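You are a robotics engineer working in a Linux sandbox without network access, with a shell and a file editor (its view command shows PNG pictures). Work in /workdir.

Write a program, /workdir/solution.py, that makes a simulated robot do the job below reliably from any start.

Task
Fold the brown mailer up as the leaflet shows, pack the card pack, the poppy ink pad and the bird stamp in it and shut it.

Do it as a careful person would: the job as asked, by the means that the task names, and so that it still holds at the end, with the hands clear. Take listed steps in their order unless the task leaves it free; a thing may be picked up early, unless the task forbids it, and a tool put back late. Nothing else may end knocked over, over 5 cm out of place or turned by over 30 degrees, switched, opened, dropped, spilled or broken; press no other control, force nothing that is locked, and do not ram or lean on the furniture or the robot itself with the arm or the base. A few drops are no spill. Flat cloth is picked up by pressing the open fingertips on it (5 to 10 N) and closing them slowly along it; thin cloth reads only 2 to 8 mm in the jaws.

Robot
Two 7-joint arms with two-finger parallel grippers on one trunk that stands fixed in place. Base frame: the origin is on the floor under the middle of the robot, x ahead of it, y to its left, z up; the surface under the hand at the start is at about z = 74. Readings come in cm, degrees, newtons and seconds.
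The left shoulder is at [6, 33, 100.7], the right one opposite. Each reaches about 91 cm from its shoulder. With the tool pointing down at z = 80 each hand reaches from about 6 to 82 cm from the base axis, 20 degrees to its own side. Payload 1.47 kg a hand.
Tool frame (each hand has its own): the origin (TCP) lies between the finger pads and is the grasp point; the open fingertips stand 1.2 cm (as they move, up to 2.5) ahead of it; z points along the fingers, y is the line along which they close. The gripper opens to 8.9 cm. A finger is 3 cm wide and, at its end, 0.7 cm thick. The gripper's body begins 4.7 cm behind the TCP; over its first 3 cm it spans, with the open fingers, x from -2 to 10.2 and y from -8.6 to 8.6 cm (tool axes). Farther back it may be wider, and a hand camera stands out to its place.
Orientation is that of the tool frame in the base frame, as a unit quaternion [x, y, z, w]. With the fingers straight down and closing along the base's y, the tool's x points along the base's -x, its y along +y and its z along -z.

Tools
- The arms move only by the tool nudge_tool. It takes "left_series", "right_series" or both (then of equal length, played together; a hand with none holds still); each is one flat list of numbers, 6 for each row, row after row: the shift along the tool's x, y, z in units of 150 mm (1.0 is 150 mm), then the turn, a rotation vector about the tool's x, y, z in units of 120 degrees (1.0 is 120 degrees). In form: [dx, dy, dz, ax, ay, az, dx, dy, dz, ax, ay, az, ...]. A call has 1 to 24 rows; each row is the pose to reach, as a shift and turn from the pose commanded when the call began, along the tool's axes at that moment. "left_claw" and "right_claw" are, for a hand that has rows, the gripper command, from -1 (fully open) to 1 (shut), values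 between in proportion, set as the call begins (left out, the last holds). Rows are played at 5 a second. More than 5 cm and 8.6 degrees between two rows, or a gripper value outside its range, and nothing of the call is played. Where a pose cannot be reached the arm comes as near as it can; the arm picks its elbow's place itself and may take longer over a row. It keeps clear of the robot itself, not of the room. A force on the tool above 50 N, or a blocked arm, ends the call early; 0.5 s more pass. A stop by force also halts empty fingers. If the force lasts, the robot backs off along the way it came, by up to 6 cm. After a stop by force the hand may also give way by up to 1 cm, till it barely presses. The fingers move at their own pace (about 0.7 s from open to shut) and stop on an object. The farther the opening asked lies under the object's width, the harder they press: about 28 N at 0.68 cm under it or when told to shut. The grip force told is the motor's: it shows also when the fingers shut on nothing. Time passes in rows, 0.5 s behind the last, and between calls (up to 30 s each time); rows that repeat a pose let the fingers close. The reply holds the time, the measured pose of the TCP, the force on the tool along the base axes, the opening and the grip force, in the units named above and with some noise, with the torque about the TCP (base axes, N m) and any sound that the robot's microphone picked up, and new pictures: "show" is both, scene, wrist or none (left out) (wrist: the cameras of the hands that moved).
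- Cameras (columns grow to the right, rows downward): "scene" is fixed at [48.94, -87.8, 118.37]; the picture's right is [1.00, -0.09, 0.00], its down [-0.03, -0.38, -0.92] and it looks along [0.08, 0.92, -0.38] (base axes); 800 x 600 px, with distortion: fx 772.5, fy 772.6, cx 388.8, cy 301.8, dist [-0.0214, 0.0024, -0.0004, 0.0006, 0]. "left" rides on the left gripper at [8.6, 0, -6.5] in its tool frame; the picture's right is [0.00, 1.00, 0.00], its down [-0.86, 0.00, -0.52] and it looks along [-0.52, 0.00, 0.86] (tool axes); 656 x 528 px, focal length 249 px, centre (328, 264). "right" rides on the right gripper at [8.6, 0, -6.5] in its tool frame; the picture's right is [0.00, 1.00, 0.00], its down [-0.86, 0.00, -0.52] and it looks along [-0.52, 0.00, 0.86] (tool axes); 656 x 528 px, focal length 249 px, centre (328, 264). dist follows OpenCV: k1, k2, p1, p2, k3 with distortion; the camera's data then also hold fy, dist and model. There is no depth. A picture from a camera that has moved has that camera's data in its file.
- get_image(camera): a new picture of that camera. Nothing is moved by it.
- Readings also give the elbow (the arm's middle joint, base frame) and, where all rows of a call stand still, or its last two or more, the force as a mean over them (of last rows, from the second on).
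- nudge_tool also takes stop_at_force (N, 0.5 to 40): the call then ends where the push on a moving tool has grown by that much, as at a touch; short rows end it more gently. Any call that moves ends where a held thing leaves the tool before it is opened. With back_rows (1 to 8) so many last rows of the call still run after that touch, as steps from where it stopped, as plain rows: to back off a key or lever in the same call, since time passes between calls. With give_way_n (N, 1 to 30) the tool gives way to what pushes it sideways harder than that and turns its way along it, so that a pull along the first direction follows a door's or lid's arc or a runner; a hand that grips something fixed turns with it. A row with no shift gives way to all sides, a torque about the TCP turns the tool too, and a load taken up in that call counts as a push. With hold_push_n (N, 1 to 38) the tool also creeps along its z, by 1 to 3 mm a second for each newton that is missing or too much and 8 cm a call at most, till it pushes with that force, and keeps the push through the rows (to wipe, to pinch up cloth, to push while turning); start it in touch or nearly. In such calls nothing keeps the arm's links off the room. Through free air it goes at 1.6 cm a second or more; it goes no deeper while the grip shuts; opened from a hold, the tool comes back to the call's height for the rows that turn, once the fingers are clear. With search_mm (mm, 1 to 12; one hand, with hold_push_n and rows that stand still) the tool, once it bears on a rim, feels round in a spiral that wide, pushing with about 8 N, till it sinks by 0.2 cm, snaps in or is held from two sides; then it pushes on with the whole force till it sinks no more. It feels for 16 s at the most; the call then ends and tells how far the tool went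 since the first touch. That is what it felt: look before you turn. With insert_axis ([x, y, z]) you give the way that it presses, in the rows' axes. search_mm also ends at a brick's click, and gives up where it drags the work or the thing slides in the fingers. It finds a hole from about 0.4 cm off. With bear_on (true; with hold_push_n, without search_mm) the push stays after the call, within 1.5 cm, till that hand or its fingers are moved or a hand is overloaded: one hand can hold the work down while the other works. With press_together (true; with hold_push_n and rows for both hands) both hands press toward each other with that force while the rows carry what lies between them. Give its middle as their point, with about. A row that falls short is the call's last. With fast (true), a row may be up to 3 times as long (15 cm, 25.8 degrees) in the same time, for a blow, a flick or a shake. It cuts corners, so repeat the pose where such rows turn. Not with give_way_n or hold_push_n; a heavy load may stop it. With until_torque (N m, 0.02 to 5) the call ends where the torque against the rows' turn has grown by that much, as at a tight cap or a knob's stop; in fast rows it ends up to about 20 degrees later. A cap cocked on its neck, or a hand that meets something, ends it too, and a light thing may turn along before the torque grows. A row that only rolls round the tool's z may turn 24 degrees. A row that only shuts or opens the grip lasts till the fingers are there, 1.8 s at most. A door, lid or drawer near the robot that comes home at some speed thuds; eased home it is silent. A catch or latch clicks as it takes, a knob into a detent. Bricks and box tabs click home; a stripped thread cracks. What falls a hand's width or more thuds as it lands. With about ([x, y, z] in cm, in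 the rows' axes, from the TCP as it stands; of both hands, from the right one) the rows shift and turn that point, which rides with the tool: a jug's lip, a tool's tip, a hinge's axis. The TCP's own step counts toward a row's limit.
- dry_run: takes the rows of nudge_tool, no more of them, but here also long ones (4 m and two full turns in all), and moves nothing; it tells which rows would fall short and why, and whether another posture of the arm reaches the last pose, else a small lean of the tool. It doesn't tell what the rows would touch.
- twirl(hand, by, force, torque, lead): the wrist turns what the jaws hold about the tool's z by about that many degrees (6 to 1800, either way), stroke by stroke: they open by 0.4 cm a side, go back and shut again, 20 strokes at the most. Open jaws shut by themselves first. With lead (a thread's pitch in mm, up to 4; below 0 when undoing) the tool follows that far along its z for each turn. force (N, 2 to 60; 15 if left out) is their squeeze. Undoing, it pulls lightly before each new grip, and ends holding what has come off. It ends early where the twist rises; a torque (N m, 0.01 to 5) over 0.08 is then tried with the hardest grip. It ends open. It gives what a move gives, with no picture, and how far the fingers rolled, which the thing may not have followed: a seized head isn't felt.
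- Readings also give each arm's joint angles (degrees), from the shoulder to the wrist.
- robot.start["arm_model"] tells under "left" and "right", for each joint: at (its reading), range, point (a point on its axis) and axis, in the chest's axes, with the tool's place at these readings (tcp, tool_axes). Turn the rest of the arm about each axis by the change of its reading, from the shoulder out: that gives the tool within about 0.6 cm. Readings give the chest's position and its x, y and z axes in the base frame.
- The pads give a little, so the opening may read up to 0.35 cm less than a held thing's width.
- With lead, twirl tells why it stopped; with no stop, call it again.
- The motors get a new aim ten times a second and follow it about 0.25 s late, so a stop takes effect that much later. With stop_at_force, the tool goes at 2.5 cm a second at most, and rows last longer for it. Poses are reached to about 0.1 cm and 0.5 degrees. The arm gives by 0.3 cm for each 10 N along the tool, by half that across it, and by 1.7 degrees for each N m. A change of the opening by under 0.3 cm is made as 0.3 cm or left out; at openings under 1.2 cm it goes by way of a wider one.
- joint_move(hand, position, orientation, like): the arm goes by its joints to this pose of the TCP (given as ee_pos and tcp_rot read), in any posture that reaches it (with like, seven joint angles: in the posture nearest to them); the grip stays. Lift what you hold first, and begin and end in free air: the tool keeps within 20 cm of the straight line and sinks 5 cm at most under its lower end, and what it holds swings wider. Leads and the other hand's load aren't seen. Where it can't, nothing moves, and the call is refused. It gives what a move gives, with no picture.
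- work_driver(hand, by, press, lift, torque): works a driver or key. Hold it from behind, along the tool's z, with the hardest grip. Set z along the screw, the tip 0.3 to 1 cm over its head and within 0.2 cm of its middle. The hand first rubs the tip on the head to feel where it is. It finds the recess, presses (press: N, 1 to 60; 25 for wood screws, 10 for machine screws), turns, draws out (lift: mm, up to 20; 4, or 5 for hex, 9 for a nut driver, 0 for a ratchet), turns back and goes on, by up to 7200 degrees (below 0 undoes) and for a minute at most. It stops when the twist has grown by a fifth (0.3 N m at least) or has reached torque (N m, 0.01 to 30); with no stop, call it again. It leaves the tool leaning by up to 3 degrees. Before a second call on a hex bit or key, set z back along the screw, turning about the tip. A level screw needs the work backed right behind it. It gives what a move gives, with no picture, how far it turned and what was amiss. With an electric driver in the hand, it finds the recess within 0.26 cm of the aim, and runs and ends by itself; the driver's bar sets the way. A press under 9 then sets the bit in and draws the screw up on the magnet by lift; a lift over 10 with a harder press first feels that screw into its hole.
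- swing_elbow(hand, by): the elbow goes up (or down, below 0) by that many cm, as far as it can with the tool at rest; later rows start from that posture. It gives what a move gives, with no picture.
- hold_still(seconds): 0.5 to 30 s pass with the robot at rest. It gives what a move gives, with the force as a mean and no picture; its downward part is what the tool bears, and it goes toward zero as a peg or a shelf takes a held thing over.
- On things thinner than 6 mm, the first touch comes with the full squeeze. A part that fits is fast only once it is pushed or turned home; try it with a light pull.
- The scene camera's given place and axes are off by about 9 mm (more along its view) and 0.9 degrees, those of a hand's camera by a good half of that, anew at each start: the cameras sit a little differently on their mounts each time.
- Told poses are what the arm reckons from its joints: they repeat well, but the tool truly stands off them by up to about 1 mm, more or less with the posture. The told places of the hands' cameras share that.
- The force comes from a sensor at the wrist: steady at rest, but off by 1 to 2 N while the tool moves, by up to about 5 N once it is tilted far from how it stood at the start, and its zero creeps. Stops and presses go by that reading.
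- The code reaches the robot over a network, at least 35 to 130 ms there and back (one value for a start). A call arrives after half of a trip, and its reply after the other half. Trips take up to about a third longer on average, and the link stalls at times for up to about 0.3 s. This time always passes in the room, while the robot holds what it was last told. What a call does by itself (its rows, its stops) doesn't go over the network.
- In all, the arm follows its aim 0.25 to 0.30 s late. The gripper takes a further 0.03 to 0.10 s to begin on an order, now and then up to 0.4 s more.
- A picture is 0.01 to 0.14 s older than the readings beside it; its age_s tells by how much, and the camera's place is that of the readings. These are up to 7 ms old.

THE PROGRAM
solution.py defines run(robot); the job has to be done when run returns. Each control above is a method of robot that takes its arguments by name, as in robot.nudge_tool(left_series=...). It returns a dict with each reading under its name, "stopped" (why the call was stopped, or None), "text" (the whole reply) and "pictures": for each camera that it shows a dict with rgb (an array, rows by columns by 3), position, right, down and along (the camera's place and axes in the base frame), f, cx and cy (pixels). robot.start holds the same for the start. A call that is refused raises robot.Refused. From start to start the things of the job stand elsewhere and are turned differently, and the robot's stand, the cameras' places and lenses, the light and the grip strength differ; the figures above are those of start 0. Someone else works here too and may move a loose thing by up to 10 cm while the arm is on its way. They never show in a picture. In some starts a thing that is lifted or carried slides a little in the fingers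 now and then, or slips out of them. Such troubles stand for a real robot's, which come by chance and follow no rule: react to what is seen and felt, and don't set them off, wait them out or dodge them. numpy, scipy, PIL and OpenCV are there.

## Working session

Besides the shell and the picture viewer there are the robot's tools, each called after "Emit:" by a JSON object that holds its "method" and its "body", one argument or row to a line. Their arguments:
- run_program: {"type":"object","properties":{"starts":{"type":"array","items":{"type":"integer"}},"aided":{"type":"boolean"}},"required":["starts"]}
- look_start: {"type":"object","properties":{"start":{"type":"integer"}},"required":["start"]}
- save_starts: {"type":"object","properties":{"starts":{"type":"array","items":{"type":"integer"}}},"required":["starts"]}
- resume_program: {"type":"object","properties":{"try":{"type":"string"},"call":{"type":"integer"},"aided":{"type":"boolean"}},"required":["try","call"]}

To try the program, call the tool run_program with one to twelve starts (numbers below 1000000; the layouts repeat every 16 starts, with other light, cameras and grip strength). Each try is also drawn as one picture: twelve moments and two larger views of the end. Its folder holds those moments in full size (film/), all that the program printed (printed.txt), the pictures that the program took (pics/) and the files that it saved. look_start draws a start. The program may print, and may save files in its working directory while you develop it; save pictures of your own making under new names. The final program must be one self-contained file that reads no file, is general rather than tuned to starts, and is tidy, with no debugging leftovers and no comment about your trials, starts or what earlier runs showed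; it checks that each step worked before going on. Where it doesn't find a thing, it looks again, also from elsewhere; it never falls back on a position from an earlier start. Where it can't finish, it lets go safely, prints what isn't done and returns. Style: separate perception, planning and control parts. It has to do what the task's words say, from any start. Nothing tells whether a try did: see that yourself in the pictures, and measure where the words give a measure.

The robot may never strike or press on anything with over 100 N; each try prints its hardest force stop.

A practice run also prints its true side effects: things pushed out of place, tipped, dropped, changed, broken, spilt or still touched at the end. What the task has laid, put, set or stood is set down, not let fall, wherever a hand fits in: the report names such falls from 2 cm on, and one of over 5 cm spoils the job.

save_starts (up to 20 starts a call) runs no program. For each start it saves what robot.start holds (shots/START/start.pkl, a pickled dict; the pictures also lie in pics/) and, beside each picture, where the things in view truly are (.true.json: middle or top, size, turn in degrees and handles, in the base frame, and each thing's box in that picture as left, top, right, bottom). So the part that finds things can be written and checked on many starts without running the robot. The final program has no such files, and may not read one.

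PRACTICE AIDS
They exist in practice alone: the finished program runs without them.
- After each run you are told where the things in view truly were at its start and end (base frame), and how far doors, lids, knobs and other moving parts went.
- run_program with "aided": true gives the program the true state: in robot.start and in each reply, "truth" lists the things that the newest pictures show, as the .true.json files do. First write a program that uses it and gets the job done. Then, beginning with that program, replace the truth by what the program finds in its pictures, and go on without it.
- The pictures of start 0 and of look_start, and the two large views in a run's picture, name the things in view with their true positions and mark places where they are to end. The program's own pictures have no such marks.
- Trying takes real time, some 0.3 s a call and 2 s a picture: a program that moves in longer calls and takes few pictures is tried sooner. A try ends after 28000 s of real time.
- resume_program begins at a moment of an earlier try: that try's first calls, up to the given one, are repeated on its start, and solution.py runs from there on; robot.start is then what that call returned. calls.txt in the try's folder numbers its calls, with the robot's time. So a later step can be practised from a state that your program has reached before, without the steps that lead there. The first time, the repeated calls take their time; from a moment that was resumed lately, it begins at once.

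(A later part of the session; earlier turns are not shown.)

View /workdir/v/maps.png

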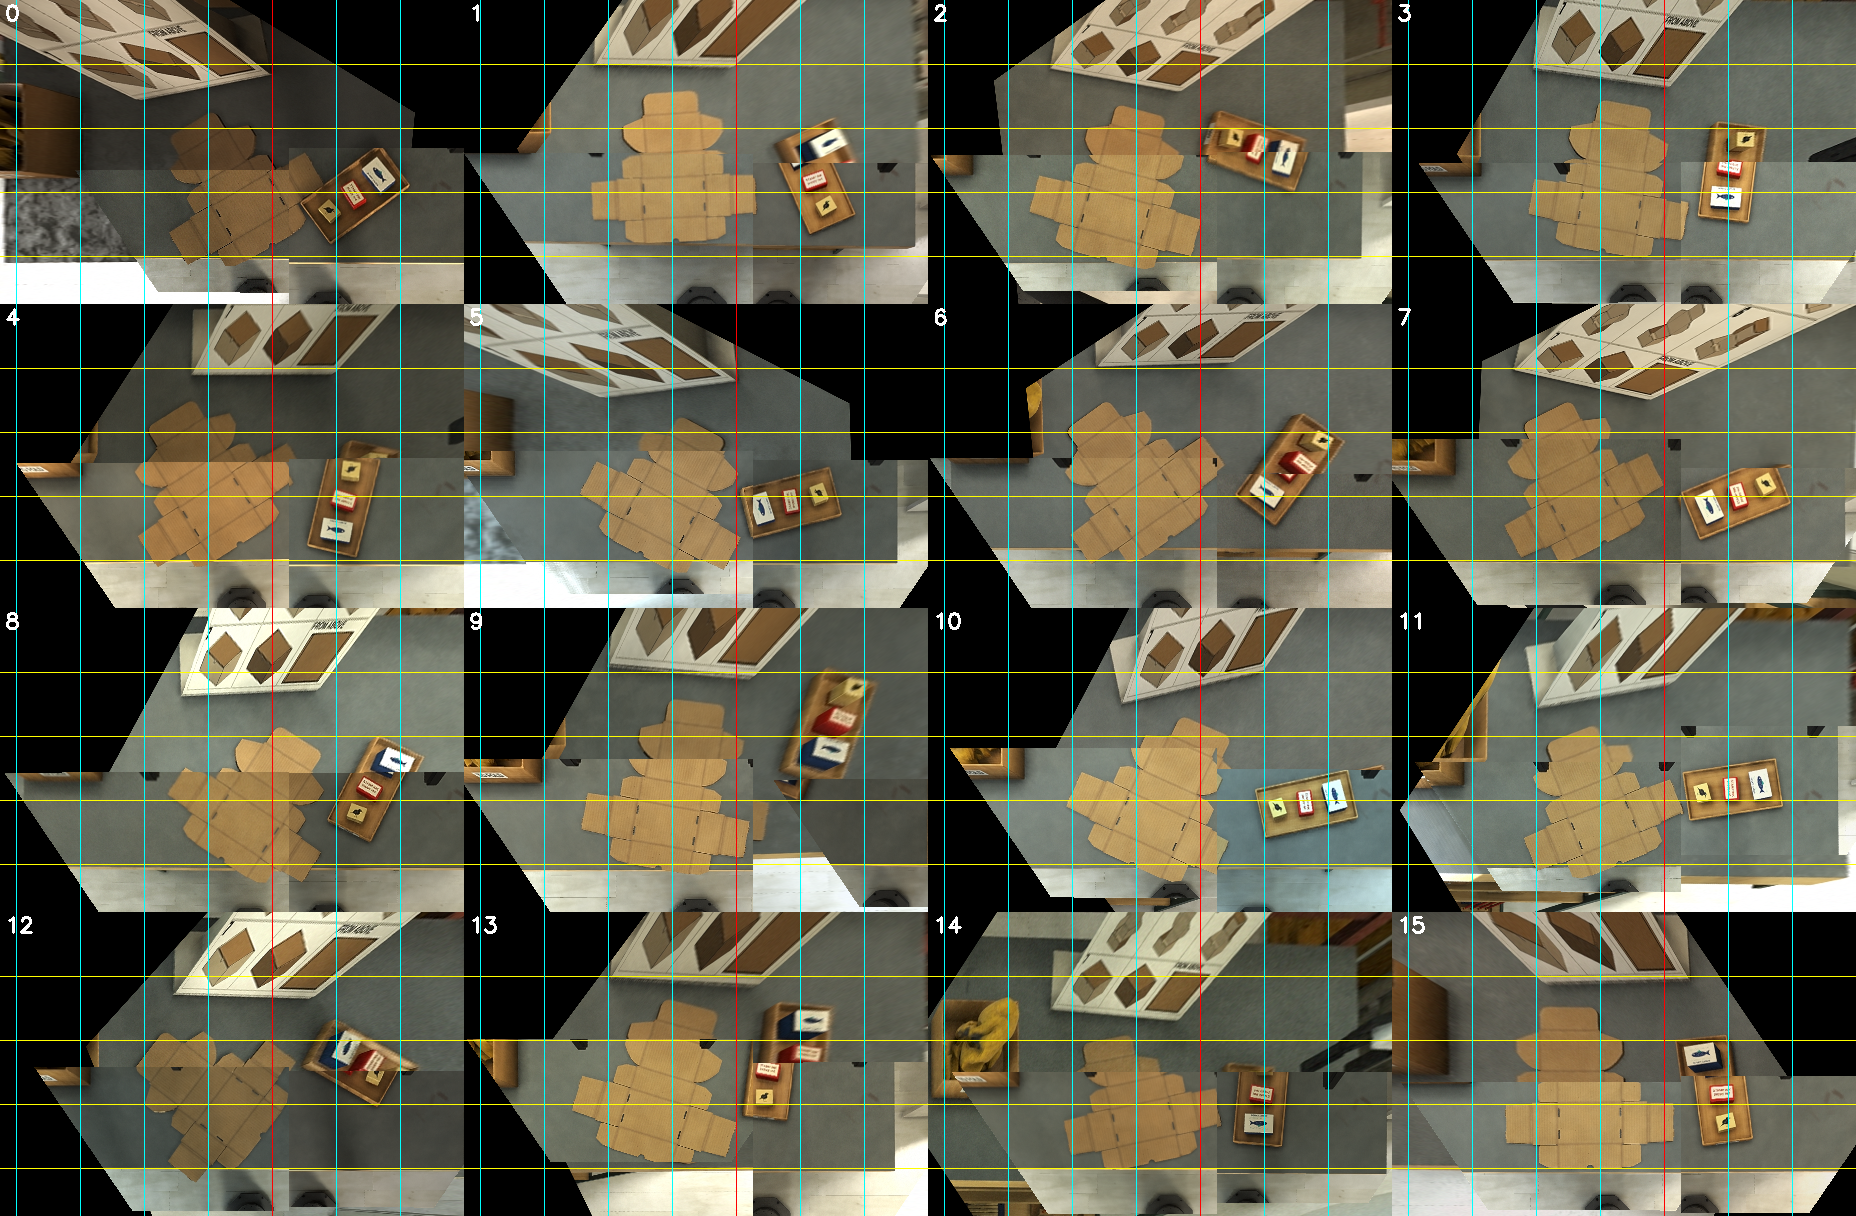

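```bash
cd /workdir && cat src/a_geo.py src/b_ctl.py dev/dbg.py
```

```text
import cv2
import numpy as np
from scipy.spatial.transform import Rotation


# ======================================================================
# Geometry
# ======================================================================

HANDS = ("left", "right")
SIDE = {"left": -1, "right": 1}
OTHER = {"left": "right", "right": "left"}
UP = np.array([0.0, 0.0, 1.0])
TOOL_DOWN = np.diag([-1.0, 1.0, -1.0])


def sin(degrees):
    return np.sin(np.radians(degrees))


def cos(degrees):
    return np.cos(np.radians(degrees))


def unit(vector):
    vector = np.asarray(vector, float)
    return vector / np.linalg.norm(vector)


def turn_about(axis, degrees):
    return Rotation.from_rotvec(unit(axis) * np.radians(degrees)).as_matrix()


def angle_between(first, second):
    return np.degrees(Rotation.from_matrix(first.T @ second).magnitude())


def tip_ahead(opening):
    """How far the fingertips stand ahead of the TCP at this opening."""
    return 5.5 * np.sqrt(1 - ((opening / 2 - 0.9) / 5.5) ** 2) - 2.99


class Pose:
    """Place and axes of a tool in the base frame."""

    def __init__(self, place, axes):
        self.place = np.asarray(place, float)
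        self.axes = axes

    def shifted(self, shift):
        return Pose(self.place + np.asarray(shift, float), self.axes)

    def raised(self, height):
        return self.shifted(UP * height)

    def backed(self, distance):
        return self.shifted(-distance * self.axes[:, 2])

    def turned(self, pivot, axis, degrees):
        turn = turn_about(axis, degrees)
        return Pose(pivot + turn @ (self.place - pivot), turn @ self.axes)

    def pushing(self, force):
        """The aim that makes the yielding arm push with this force from here."""
        force = np.asarray(force, float)
        along = (force @ self.axes[:, 2]) * self.axes[:, 2]
        return self.shifted(0.045 * along + 0.09 * (force - along))

    def tip(self, opening=0.0):
        return self.place + tip_ahead(opening) * self.axes[:, 2]


class Frame:
    """Axes on the table top. For the mailer: origin under the middle of its
    floor, X to the right, Y toward the lid."""

    def __init__(self, x, y, yaw, z):
        self.origin = np.array([x, y, z], float)
        self.yaw = yaw
        self.axes = turn_about(UP, yaw)

    def point(self, *local):
        return self.origin + self.vector(*local)

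    def vector(self, *local):
        return self.axes @ np.array(local, float)

    def local(self, point):
        return (np.asarray(point) - self.origin) @ self.axes

    def hand(self, hand, tip, lean=(0, 0), spin=0, opening=0.0):
        """The pose that puts the middle of the fingertips at a local point.

        lean: degrees by which the wrist leans toward local X and Y.
        spin: 0 has the hand's camera toward -Y, 90 toward the other arm.
        """
        tilt = Rotation.from_rotvec(np.radians([-lean[1], lean[0], 0])).as_matrix()
        axes = self.axes @ tilt @ turn_about(UP, 90 - SIDE[hand] * spin) @ TOOL_DOWN
        return Pose(self.point(*tip) - tip_ahead(opening) * axes[:, 2], axes)

    def touch(self, hand, spot, lean=(0, 0), spin=0, opening=0.0):
        """Like hand, but the height is that of the fingers' lowest corner."""
        pose = self.hand(hand, spot, lean, spin, opening)
        return pose.raised(1.5 * abs(pose.axes[2, 0]) + (opening / 2 + 0.7) * abs(pose.axes[2, 1]))


# ======================================================================
# The mailer
# ======================================================================

CARD = 0.3
HALF_LENGTH = 9.83
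HALF_DEPTH = 6.15
EAR_HINGE = 9.49
WING_HINGE = 8.62
WALL = 7.25
LID_HINGE = 13.48
TUCK_HINGE = 25.38


def mirrored(half):
    return half + [(-x, y) for x, y in reversed(half)]


def panel_table():
    """name: (parent, point on the hinge, hinge axis, outline in the flat blank)."""
    panels = {
        "floor": (None, None, None, mirrored([(HALF_LENGTH, -HALF_DEPTH), (HALF_LENGTH, HALF_DEPTH)])),
        "front wall": ("floor", (0, -HALF_DEPTH), (-1, 0), mirrored(
            [(0.4, -12.35), (0.85, -12.7), (1.05, -13.35), (EAR_HINGE, -13.35), (EAR_HINGE, -HALF_DEPTH)])),
        "back wall": ("floor", (0, HALF_DEPTH), (1, 0), mirrored([(EAR_HINGE, HALF_DEPTH), (EAR_HINGE, LID_HINGE)])),
        "lid": ("back wall", (0, LID_HINGE), (1, 0), mirrored([(WING_HINGE, LID_HINGE), (WING_HINGE, TUCK_HINGE)])),
        "tuck flap": ("lid", (0, TUCK_HINGE), (1, 0), mirrored(
            [(8.3, TUCK_HINGE), (8.3, 30.4), (8.05, 31.35), (7.35, 32.05), (6.4, 32.3)])),
    }
    ear = [(EAR_HINGE, 6.45), (14.8, 6.45), (15.15, 6.9), (15.15, 11.65), (12.7, 13.0), (EAR_HINGE, 13.2)]
    right = {
        "front ear": ("front wall", EAR_HINGE, [(x, -y) for x, y in reversed(ear)]),
        "back ear": ("back wall", EAR_HINGE, ear),
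        "lid wing": ("lid", WING_HINGE, [(WING_HINGE, 13.7), (9.6, 13.8), (10.8, 14.2), (12, 15), (13.3, 16.3),
                                         (14.4, 17.8), (15.15, 19), (15.15, 22.6), (WING_HINGE, 25.05)]),
        "outer wall": ("floor", HALF_LENGTH, [(HALF_LENGTH, -6.25), (17.14, -6.25), (17.14, 6.25), (HALF_LENGTH, 6.25)]),
        "wall top": ("outer wall", 17.14, [(17.14, -5.9), (17.82, -5.9), (17.82, 5.9), (17.14, 5.9)]),
        "inner wall": ("wall top", 17.82, [(17.82, -5.9), (24.9, -5.55), (24.9, 5.55), (17.82, 5.9)]),
    }
    for hand, side in SIDE.items():
        for name, (parent, hinge, outline) in right.items():
            parent = f"{hand} {parent}" if parent in right else parent
            panels[f"{hand} {name}"] = (parent, (side * hinge, 0), (0, -side),
                                        [(side * x, y) for x, y in outline[::side]])
    return panels


PANELS = panel_table()


def fold(angles):
    """name: (turn, shift) that takes a point of the flat blank to its folded place."""
    placed = {}
    for name, (parent, hinge, axis, _) in PANELS.items():
        if parent is None:
            placed[name] = (np.eye(3), np.zeros(3))
            continue
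        turn = turn_about((*axis, 0), angles.get(name, 0.0))
        pivot = np.array([*hinge, CARD / 2])
        outer, shift = placed[parent]
        placed[name] = (outer @ turn, outer @ (pivot - turn @ pivot) + shift)
    return placed


# ======================================================================
# Control
# ======================================================================

class Trouble(Exception):
    """A step did not go as planned."""


def lean_and_heading(hand, axes):
    """Splits a tool's orientation into a lean from upright and a heading that
    runs on without a jump over the wrist's range."""
    across = np.cross(-UP, axes[:, 2])
    size = np.linalg.norm(across)
    lean = across / size * np.arctan2(size, -axes[2, 2]) if size > 1e-9 else np.zeros(3)
    level = Rotation.from_rotvec(-lean).as_matrix() @ axes @ TOOL_DOWN.T
    heading = -SIDE[hand] * np.degrees(np.arctan2(level[1, 0], level[0, 0]))
    return lean, -SIDE[hand] * ((heading + 50) % 360 - 50)


def rows_through(hand, start, poses, step, swing=8.0):
    """Rows from start through the poses, no longer than step cm and swing degrees."""
    rows = []
    for goal in poses:
        lean0, heading0 = lean_and_heading(hand, start.axes)
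        lean1, heading1 = lean_and_heading(hand, goal.axes)
        turn = np.hypot(np.degrees(np.linalg.norm(lean1 - lean0)), heading1 - heading0)
        count = max(1, int(np.ceil(max(np.linalg.norm(goal.place - start.place) / step, turn / swing))))
        while True:
            leg = [Pose(start.place + (goal.place - start.place) * share,
                        Rotation.from_rotvec(lean0 + (lean1 - lean0) * share).as_matrix()
                        @ turn_about(UP, heading0 + (heading1 - heading0) * share) @ TOOL_DOWN)
                   for share in np.linspace(0, 1, count + 1)]
            if max(angle_between(a.axes, b.axes) for a, b in zip(leg, leg[1:])) <= swing + 0.3:
                break
            count += 1
        rows += leg[1:]
        start = goal
    return rows


class Arms:
    """Moves the two hands through poses given in the base frame."""

    def __init__(self, robot):
        self.robot = robot
        self.reply = robot.start
        self.aim = {hand: self.pose(hand) for hand in HANDS}

    def pose(self, hand):
        return Pose(self.reply[f"{hand}_ee_pos"], Rotation.from_quat(self.reply[f"{hand}_tcp_rot"]).as_matrix())

    def force(self, hand):
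        return np.array(self.reply[f"{hand}_ft_force"], float)

    def opening(self, hand):
        return self.reply[f"{hand}_width"]

    def picture(self, camera):
        return self.call("get_image", camera=camera)["pictures"][camera]

    def call(self, name, **arguments):
        try:
            reply = getattr(self.robot, name)(**arguments)
        except self.robot.Refused as refusal:
            raise Trouble(f"the robot refused {name}: {refusal}") from refusal
        self.reply = {**self.reply, **reply}
        return reply

    def wait(self, seconds):
        self.call("hold_still", seconds=seconds)

    def move(self, paths, step=4.5, openings=None, **options):
        """Takes each hand in paths through its poses. True if a force stop that
        was asked for ended the move; any other early end raises Trouble."""
        rows = {hand: rows_through(hand, self.aim[hand], poses, step) for hand, poses in paths.items()}
        for hand, opening in (openings or {}).items():
            options[f"{hand}_claw"] = float(np.clip(1 - 2 * opening / 8.9, -1, 1))
        while any(rows.values()):
            count = min(24, max(len(left_over) for left_over in rows.values()))
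            batch = {hand: (left_over + [(left_over or [self.aim[hand]])[-1]] * count)[:count]
                     for hand, left_over in rows.items()}
            series = {f"{hand}_series": self.series(hand, poses) for hand, poses in batch.items()}
            reply = self.call("nudge_tool", **series, **options)
            short = [f"{key}: {reply[key]}" for key in reply if key.endswith("the arm can")]
            stopped = reply["stopped"] or ""
            if not stopped and not short:
                self.aim.update({hand: poses[-1] for hand, poses in batch.items()})
                rows = {hand: left_over[count:] for hand, left_over in rows.items()}
                continue
            self.aim.update({hand: self.pose(hand) for hand in rows})
            if "as much as was asked" in stopped:
                return True
            if "held thing" not in stopped:
                raise Trouble(stopped or short[0])
            done = int(stopped.split("row ")[1].split()[0])
            rows = {hand: rows_through(hand, self.aim[hand], [batch[hand][done - 1]], step) + left_over[done:]
                    for hand, left_over in rows.items()}
        return False

    def series(self, hand, poses):
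        start = self.aim[hand]
        numbers = []
        for pose in poses:
            numbers += list(start.axes.T @ (pose.place - start.place) / 15)
            numbers += list(np.degrees(Rotation.from_matrix(start.axes.T @ pose.axes).as_rotvec()) / 120)
        return [float(number) for number in numbers]

    def go(self, hand, *poses, opening=None, **options):
        return self.move({hand: poses}, openings=None if opening is None else {hand: opening}, **options)

    def grip(self, hand, opening, rows=3):
        self.go(hand, *[self.aim[hand]] * rows, opening=opening)
        return self.opening(hand)

    def take_posture(self, hand, joints):
        """Puts the elbow back near this posture while the tool keeps its pose."""
        pose = self.aim[hand]
        self.call("joint_move", hand=hand, position=[float(v) for v in pose.place], like=[float(v) for v in joints],
                  orientation=[float(v) for v in Rotation.from_matrix(pose.axes).as_quat()])
        self.aim[hand] = self.pose(hand)


# ---------------- dev only ----------------
import builtins, pickle
def print(*a,**k):
    if globals().get('MOCK'): return builtins.print(*a,**k)
    with open('log.txt','a') as f: builtins.print(*a,file=f,**k)
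def r1(v): return '['+' '.join(f'{x:.1f}' for x in v)+']'
def r0(v): return '['+' '.join(f'{x:.0f}' for x in v)+']'
SH={'front wall':'F','back wall':'B','left front ear':'lfe','right front ear':'rfe','left back ear':'lbe','right back ear':'rbe','left outer wall':'lo','left wall top':'lt','left inner wall':'li','right outer wall':'ro','right wall top':'rt','right inner wall':'ri','lid':'lid','left lid wing':'lw','right lid wing':'rw','tuck flap':'tk'}
TRUTH={}; SEEN=set(); OLD={}; EXTRA=[]
def note_truth(rep):
    t=rep.get('truth')
    if t:
        SEEN.clear()
        for x in t: n=x['name'].replace('brown mailer ',''); TRUTH[n]=x; SEEN.add(n)
_call=Arms.call
def _dbg_call(s,name,**a):
    rep=_call(s,name,**a); note_truth(rep); s.calls=getattr(s,'calls',0)+1
    for line in rep.get('text','').split('\n'):
        if line.strip() and not line.startswith(('t:','left_','right_','chest','left joints','right joints','truth','picture','taken')): EXTRA.append('<'+line[:110]+'>')
    return rep
Arms.call=_dbg_call
def true_frame():
    m=TRUTH['brown mailer']; return Frame(m['centre'][0],m['centre'][1],m['yaw'],74.0)
def log(arms,tag,hands='lr',m=None):
    if 'brown mailer' not in TRUTH and m is None: return print(tag,arms.reply['t'])
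    m=m or true_frame(); o=f"{tag} #{getattr(arms,'calls',0)} t{arms.reply['t']:.0f}"
    for h in HANDS:
        if h[0] not in hands: continue
        w=arms.opening(h); o+=f" |{h[0]}{r1(m.local(arms.pose(h).tip(w)))} F{r1(arms.force(h)@m.axes)}"+(f' w{w}' if w>.1 else '')
    if 'brown mailer' in TRUTH:
        cur={SH.get(k,k):round(v['now']) for k,v in TRUTH.items() if 'now' in v}
        t=TRUTH['brown mailer']; cur['c']=(*t['centre'],t['yaw'],t['tilt'])
        ch={k:v for k,v in cur.items() if v!=OLD.get(k,0) and (k=='c' or abs(v-OLD.get(k,0))>1)}
        OLD.update(ch); o+=' | '+' '.join(f'{k}={v}' for k,v in ch.items()).replace(', ',',')
    print(o,*EXTRA); EXTRA.clear()
def keep(arms,name,*cams):
    if globals().get('MOCK'): return
    for c in cams or ('scene',): cv2.imwrite(f'k_{name}_{c}.png',arms.picture(c)['rgb'][...,::-1])
def guarded(f):
    def run(robot):
        arms=Arms(robot); note_truth(robot.start)
        try: f(arms)
        except Trouble as e:
            print('TROUBLE',str(e)[:200],r0(arms.reply['left_joint angles']),r0(arms.reply['right_joint angles'])); log(arms,'ABORT'); keep(arms,'z')
    return run
```

```bash
cd /workdir && cat dev/s2.py dev/s3.py dev/s4.py dev/r.py dev/r0.py; cat mk.sh lg.sh sh.sh
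```

```text
EDGE=40.0
def mix(t,ts,vs):
    vs=np.array(vs,float); return np.interp(t,ts,vs) if vs.ndim==1 else np.array([np.interp(t,ts,c) for c in vs.T])
def down(n): return (0,0,-n)
def drag0(a):
    home(a,'left'); home(a,'right'); log(a,'posture')
    m=true_frame(); T=lambda Y,Z: m.touch('left',(0,Y,Z),opening=8.9)
    a.move({'left':[T(4,8),T(4,1)],'right':[m.hand('right',(32,5,20),(20,0),90)]},openings={'left':8.9,'right':0})
    a.go('left',T(4,-.4)); a.go('left',T(-2,-.4),step=.6); a.go('left',T(-2,4)); log(a,'drag','l')
def behind_lid(m,ang,X=9.5,r=14.5):
    gap=1.5*abs(cos(ang))+.7*sin(ang)+.15
    lean=mix(ang,[20,60,90,140],[(75,-3),(74,12),(66,20),(52,12)])
    return m.hand('right',(X,HALF_DEPTH+r*cos(ang)+gap*sin(ang),.15+r*sin(ang)-gap*cos(ang)),lean,90)
def hold_outer(m,Z=.3,Y=-2): return m.touch('left',(-15.2,Y,Z),(-52,0),90,6)
def back_wall(a):
    m=true_frame(); ye=EDGE-m.origin[0]
    S=lambda Z: m.touch('left',(0,ye-4,Z),opening=8.9)
    U=lambda X,Z=2.8: m.hand('right',(X,19.8,Z),(75,-3),90)
    a.move({'left':[S(5),S(1)],'right':[U(20,10),U(19,4)]})
    a.go('left',S(-.8),step=.4); log(a,'seesaw'); keep(a,'a','scene','right')
    a.go('right',U(18),U(10.5),step=2); log(a,'under')
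    H=lambda Z: m.touch('left',(-1,-1.3,Z),opening=8.9)
    a.go('left',S(1.5),step=.6); a.go('left',S(5),H(7),H(3)); a.go('left',H(.3).pushing(down(24)),step=1); log(a,'hold')
    m=true_frame()
    for a0,a1 in ((20,55),(55,96),(96,52)):
        a.go('right',*[behind_lid(m,x) for x in np.linspace(a0,a1,8)]); log(a,f'a{a1}')
    a.go('left',H(.3),H(4)); a.go('left',m.touch('left',(-10,-2,7),(-15,0),70,6),hold_outer(m,5),hold_outer(m,1),opening=6); a.go('left',hold_outer(m).pushing(down(22)),step=1); log(a,'hold2')
    m=true_frame()
    for a0,a1 in ((55,110),(110,143)):
        a.go('right',*[behind_lid(m,x) for x in np.linspace(a0,a1,8)]); log(a,f'a{a1}')
    keep(a,'b'); a.wait(10); log(a,'held')
    a.go('right',*[behind_lid(m,x) for x in np.linspace(143,62,10)]); a.go('right',a.aim['right'].backed(12)); log(a,'free')
def front_wall(a):
    m=true_frame(); X=-4.5; lean=(25,-38); spin=180
    R=m.hand('right',(0,0,0),lean,spin).axes; z=R[:,2]@m.axes; n=R[:,0]@m.axes
    def arc(ang,out=0):
        E=np.array([X,-6.15-7.25*cos(ang),.15+7.25*sin(ang)]); N=np.array([0,-sin(ang),-cos(ang)])
        C=E+1.8*z if ang<50 else np.array([X,-6.15-5.5*cos(ang),.15+5.5*sin(ang)])
        C[0]=X
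        return m.hand('right',C+.15*N-1.5*n-[0,out,0],lean,spin).pushing(m.vector(*(-N*3.5*min(1,ang/15))))
    a.move({'right':[m.hand('right',(28,-2,20),(20,0),130),m.hand('right',(16,-15,14),(5,-25),180),arc(0,2.7).raised(7),arc(0,2.7)],'left':[hold_outer(m,1),hold_outer(m,1,2)]})
    a.go('left',hold_outer(m,.3,2).pushing(down(22)),step=1); log(a,'pre')
    for a0,a1 in ((0,56),(56,142)):
        a.go('right',*[arc(x) for x in np.linspace(a0,a1,12)]); log(a,f'a{a1}')
    a.wait(10); log(a,'held')
    a.go('right',*[arc(x) for x in np.linspace(138,60,8)]); log(a,'back')
    a.move({'left':[hold_outer(m,.3,2),hold_outer(m,.3,2).backed(8),m.hand('left',(-22,-4,16),(-30,0),180)],'right':[a.aim['right'].backed(5),m.hand('right',(16,-15,14),(5,-25),180),m.hand('right',(28,-2,20),(20,0),130)]}); log(a,'free')

def pinch_pose(m,h,X=3.5,Z=3.8,Y=-6.15,w=0): s=SIDE[h]; return m.hand(h,(s*X,Y,Z),(s*28,0),270,w)
def pinch_front(a,h):
    m=true_frame()
    a.go(h,pinch_pose(m,h,13,17,-7),pinch_pose(m,h,6.5,9.5,-6.8),pinch_pose(m,h,Y=-6.3),opening=4)
    a.grip(h,0,4)
    a.go(h,pinch_pose(m,h).pushing(down(4))); log(a,'seat',h[0])
def unpinch(a,h):
    m=true_frame()
    a.grip(h,4); a.go(h,pinch_pose(m,h,7,10,-6.5),pinch_pose(m,h,18,18,-7)); log(a,'unpinch',h[0])
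def ear_poses(m,h,e,spin):
    s=SIDE[h]
    def P(X,Y,Z=2.8): return m.hand(h,(s*X,e*Y,Z),(s*60,0),spin)
    arc=[P(9.49+.4+4*cos(t)+.15*sin(t),6.15-4*sin(t)+1.5+.15*cos(t)) for t in (0,15,30,45,60,75)]
    return [P(18,9.8),P(13.6,9.6)],arc+[P(10,3),P(8.7,2.6),P(7.3,2.6),P(6,2.9)],[P(12,2.4),P(18,2.4)]
def ears(a,h,spin=80):
    s=SIDE[h]
    for e in (1,-1):
        m=true_frame(); pre,push,out=ear_poses(m,h,e,spin if e>0 else 100)
        if e==1: a.go(h,m.hand(h,(s*22,8,9),(s*55,0),spin),opening=0)
        a.go(h,*pre); a.go(h,*push); log(a,f'ear{e}'); a.wait(3)
        a.go(h,*out); log(a,'out')
def side_poses(m,h):
    s=SIDE[h]
    def P(X,Z,ln,w=0,sp=0): return m.hand(h,(s*X,0,Z),(s*ln,0),sp,w)
    def arc(t,r,d,ln,sp): return P(9.83+r*cos(t)+d*sin(t),.15+r*sin(t)-d*cos(t),ln,0,sp)
    def jaws(X,Z,ln,w): return P(X-w/2*cos(ln),Z+w/2*sin(ln),ln,w)
    return P,arc,jaws
def side(a,h,tilt=8):
    m=true_frame(); s=SIDE[h]; o=OTHER[h]; P,arc,jaws=side_poses(m,h); seat=a.aim[o]
    a.move({o:[seat.turned(m.point(-s*25,0,0),m.vector(0,-s,0),tilt)],h:[P(24,11,58,0,90),P(28.5,8,58,0,90),P(28,3,58,0,90)]}); log(a,'tilt'); keep(a,'a','scene',h)
    a.go(h,P(22,3,58,0,90)); a.go(o,seat.turned(m.point(-s*25,0,0),m.vector(0,-s,0),tilt/2),seat); log(a,'under')
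    a.go(h,arc(25,12.5,1.5,58,90),arc(40,12.3,1.5,54,80),arc(55,12,1.4,46,60),arc(70,11.5,1.2,36,35),arc(85,11,.8,26,10),P(9.6,11,22)); log(a,'up')
    a.go(h,P(8.8,10.7,20),P(8.6,10.4,20),P(8.6,10.4,20),opening=6); log(a,'open')
    a.go(h,jaws(11,7.5,20,6),jaws(10.3,6,20,6),step=1); log(a,'r85'); keep(a,'b','scene',h)
    a.go(h,jaws(10.2,3,20,6),step=1); log(a,'r120')
    a.go(h,jaws(10.15,3,12,4),opening=4); log(a,'w4'); keep(a,'c','scene',h)
    a.go(h,jaws(10.1,3,5,2.3),opening=2.3); log(a,'w2')
    a.go(h,P(9.5,3,0),P(9.5,3,0),P(9.5,3,0),P(9.5,3,0),opening=0); log(a,'shut'); keep(a,'d','scene',h)
    a.grip(h,3); log(a,'open')
    a.go(h,P(9.5,10,0),P(18,16,20)); log(a,'free'); keep(a,'e','scene',h)

HOME_Q={'left':[76,-54,-86,110,-29,75,-90],'right':[0,10,30,120,10,55,-70]}
def home_pose(h): return Frame(48,24,-90,74).hand(h,(-20,-6,26) if h=='left' else (30,-6,26),(SIDE[h]*15,0),90)
def home(a,h):
    a.go(h,home_pose(h)); a.take_posture(h,HOME_Q[h])

def pinch_pose(m,h,X=4.5,Z=3.8,Y=-6.15,w=0): s=SIDE[h]; return m.hand(h,(s*X,Y,Z),(s*35,0),90,w)
def straddle(m,Z,X=-9.5): return m.hand('left',(X,-.1,Z),(0,0),0)
def look(a,*cams):
    for c in cams: a.picture(c)
def pinch_front(a,h):
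    m=true_frame()
    a.go(h,pinch_pose(m,h,14,16,-7),pinch_pose(m,h,8.5,9.5,-6.8),pinch_pose(m,h,Y=-6.3),opening=4)
    a.grip(h,0,4)
    a.go(h,pinch_pose(m,h).pushing(down(4))); log(a,'seat',h[0])
def lock_walls(a):
    m=true_frame()
    a.go('left',m.hand('left',(-19,-2,9),(-55,0),90),m.hand('left',(-16,-2,18),(-20,0),70)); a.take_posture('left',HOME_Q['left'])
    a.go('left',m.hand('left',(-14,-1,14),(-10,-6),0),straddle(m,10,-10.2),straddle(m,3,-10),opening=5)
    a.go('left',straddle(m,1.2),straddle(m,1.2),opening=2); a.go('left',straddle(m,.45).pushing(down(8)),step=.5); log(a,'press')
    a.grip('right',4); a.go('right',pinch_pose(m,'right',7,10,-6.5),pinch_pose(m,'right',18,16,-4))
    a.go('right',m.hand('right',(26,12,16),(55,5),90),behind_lid(m,58,22),behind_lid(m,58),opening=0)
    a.go('right',*[behind_lid(m,x) for x in np.linspace(60,94,6)],behind_lid(m,86)); look(a,'scene'); log(a,'lid')
    a.go('left',straddle(m,1.6)); a.grip('left',0,4); look(a,'scene'); log(a,'pinch')
    a.go('right',behind_lid(m,76),behind_lid(m,76,22),m.hand('right',(26,6,14),(45,0),80)); a.take_posture('right',[0,30,10,110,20,50,-90]); look(a,'scene','right'); log(a,'locked')
def side_poses(m,h):
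    s=SIDE[h]
    def P(X,Z,ln,w=0,sp=0): return m.hand(h,(s*X,-.5,Z),(s*ln,-3),sp,w)
    def arc(t,r,d,ln,sp): return P(9.83+r*cos(t)+d*sin(t),.15+r*sin(t)-d*cos(t),ln,0,sp)
    def inner(X,Z,ln,w,sp=0): return P(X+w/2*cos(ln),Z-w/2*sin(ln),ln,w,sp)
    def outer(X,Z,ln,w): return P(X-w/2*cos(ln),Z+w/2*sin(ln),ln,w)
    def roll(t,r,ln,sp=0,F=5):
        d=.15+.7*abs(sin(90-t-ln))
        return P(9.83-r*sin(t)+d*cos(t),7.46+r*cos(t)+d*sin(t),ln,0,sp).pushing(m.vector(-s*cos(t),0,-sin(t))*F)
    return P,arc,inner,outer,roll
def side_up(a,h,tilt=8,pivot=25):
    m=true_frame(); s=SIDE[h]; o=OTHER[h]; P,arc,inner,outer,roll=side_poses(m,h); seat=a.aim[o]
    T=lambda t: seat.turned(m.point(-s*pivot,0,0),m.vector(0,-s,0),t)
    a.move({o:[T(tilt)],h:[P(24,11,58,0,90),P(28.5,8,58,0,90),P(28,3,58,0,90)]},openings={h:0}); log(a,'tilt')
    a.go(h,P(22,3,58,0,90)); a.go(o,T(tilt/2),seat)
    a.go(h,arc(25,12.5,1.5,58,90),arc(40,12.3,1.5,54,80),arc(55,11.5,1.4,46,60),arc(70,10.3,1.2,36,35),roll(0,2.1,30,15,0)); look(a,h,'scene'); log(a,'up')
def side_roll(a,h,screw):
    m=true_frame(); s=SIDE[h]; o=OTHER[h]; P,arc,inner,outer,roll=side_poses(m,h)
    if screw:
        z=a.pose(o).tip()[2]-74
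        a.go(o,straddle(m,z-.2).pushing(down(9)),step=.5); look(a,h,'scene'); log(a,'screw')
        a.go(o,straddle(m,a.pose('left').tip()[2]-74).pushing(down(3)))
    a.go(h,roll(20,2.1,29,10),roll(45,2.1,26,5),step=.6); look(a,h); log(a,'r45',h[0])
    a.go(h,roll(70,2.3,16),roll(90,2.6,5),roll(108,2.8,0),step=.6); log(a,'r108',h[0])
    a.go(h,roll(60,3,10,0,0),P(11,12,20,0,10),P(17,12,25,0,15)); log(a,'off',h[0])
    a.go(h,inner(15.5,12,26,6,15),inner(15.5,12,26,6,15),inner(11,11,26,6,10),inner(7,9.8,24,6,0),opening=6); log(a,'again',h[0])
    a.go(h,outer(10.6,6.2,18,6),outer(10.3,5.5,15,6),step=1); look(a,h); log(a,'r95',h[0])
    a.go(h,outer(10.2,3,15,6),step=1); log(a,'r120',h[0])
def side_close(a,h):
    m=true_frame(); s=SIDE[h]; o=OTHER[h]; P,arc,inner,outer,roll=side_poses(m,h)
    a.go(h,outer(10.2,2.4,4,4.4),opening=4.4); log(a,'w4',h[0])
    a.go(h,outer(10.5,1.9,-8,3.3),opening=3.3); log(a,'w3',h[0])
    a.go(h,P(9.3,1.6,-8,2),P(9.6,1.6,-8,1.5),P(9.7,1.6,-8,1.5),opening=0); log(a,'w2',h[0])
    a.go(h,*[P(9.5,1.6,0)]*3); log(a,'shut')
    a.grip(h,2.5); a.wait(1); look(a,h); log(a,'open',h[0]); keep(a,'d'+h[0],h)
def swap_to_left(a):
    m=true_frame(); P=side_poses(m,'right')[0]
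    a.grip('right',0,4); a.go('right',a.aim['right'].pushing(down(4)))
    a.grip('left',3); look(a,'scene','right'); log(a,'released'); a.go('left',straddle(m,10),m.hand('left',(-16,0,15),(-15,0),20),m.hand('left',(-22,0,14),(-30,0),80))
@guarded
def run(a):
    look(a,'scene','right')
    side_close(a,'right'); swap_to_left(a); side_up(a,'left',10,9.98); side_roll(a,'left',False); side_close(a,'left')
    m=true_frame(); a.go('left',m.hand('left',(-9.5,0,10)),m.hand('left',(-16,-2,18),(-15,0),30)); keep(a,'e','scene','left'); log(a,'free')
@guarded
def run(a):
    drag0(a); back_wall(a); front_wall(a)
    pinch_front(a,'right')
    ears(a,'left')
    lock_walls(a)
    side_up(a,'right'); side_roll(a,'right',True); swap_to_left(a); side_up(a,'left',10,9.98); side_roll(a,'left',False)
#!/bin/bash
cd /workdir; cat src/a_geo.py src/b_ctl.py dev/dbg.py "$@" > solution.py; python3 -m py_compile solution.py
#!/bin/bash
cd /workdir; date; d=$(ls -d runs/* | tail -1); echo $d; find $d -name 'log.txt' -exec cat {} \; | cut -c1-${1:-260}; grep -A12 Traceback $d/printed.txt
true
#!/bin/bash
# montage of the kept pictures of the last run -> v/m.png ; args: scale, optional name filters
cd /workdir; python3 - "$@" <<'P'
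import sys,glob,cv2,numpy as np
d=sorted(glob.glob('runs/*'))[-1]; a=sys.argv[1:]; s=float(a[0]) if a else .7
fs=sorted(glob.glob(d+'/**/k_*.png',recursive=True))
if a[1:]: fs=[f for f in fs if any(x in f.split('/')[-1] for x in a[1:])]
ims=[]
for f in fs:
    im=cv2.imread(f); im=np.clip(255*(im/255.)**.75,0,255).astype(np.uint8); im=cv2.resize(im,(int(800*s),int(600*s)),interpolation=cv2.INTER_AREA); cv2.putText(im,f.split('/')[-1][2:-4],(4,16),0,.55,(0,255,255),2); ims.append(im)
n=2 if len(ims) in(2,4) else min(3,len(ims))
while len(ims)%n: ims.append(ims[0]*0)
cv2.imwrite('v/m.png',np.vstack([np.hstack(ims[i:i+n]) for i in range(0,len(ims),n)]))
P
```

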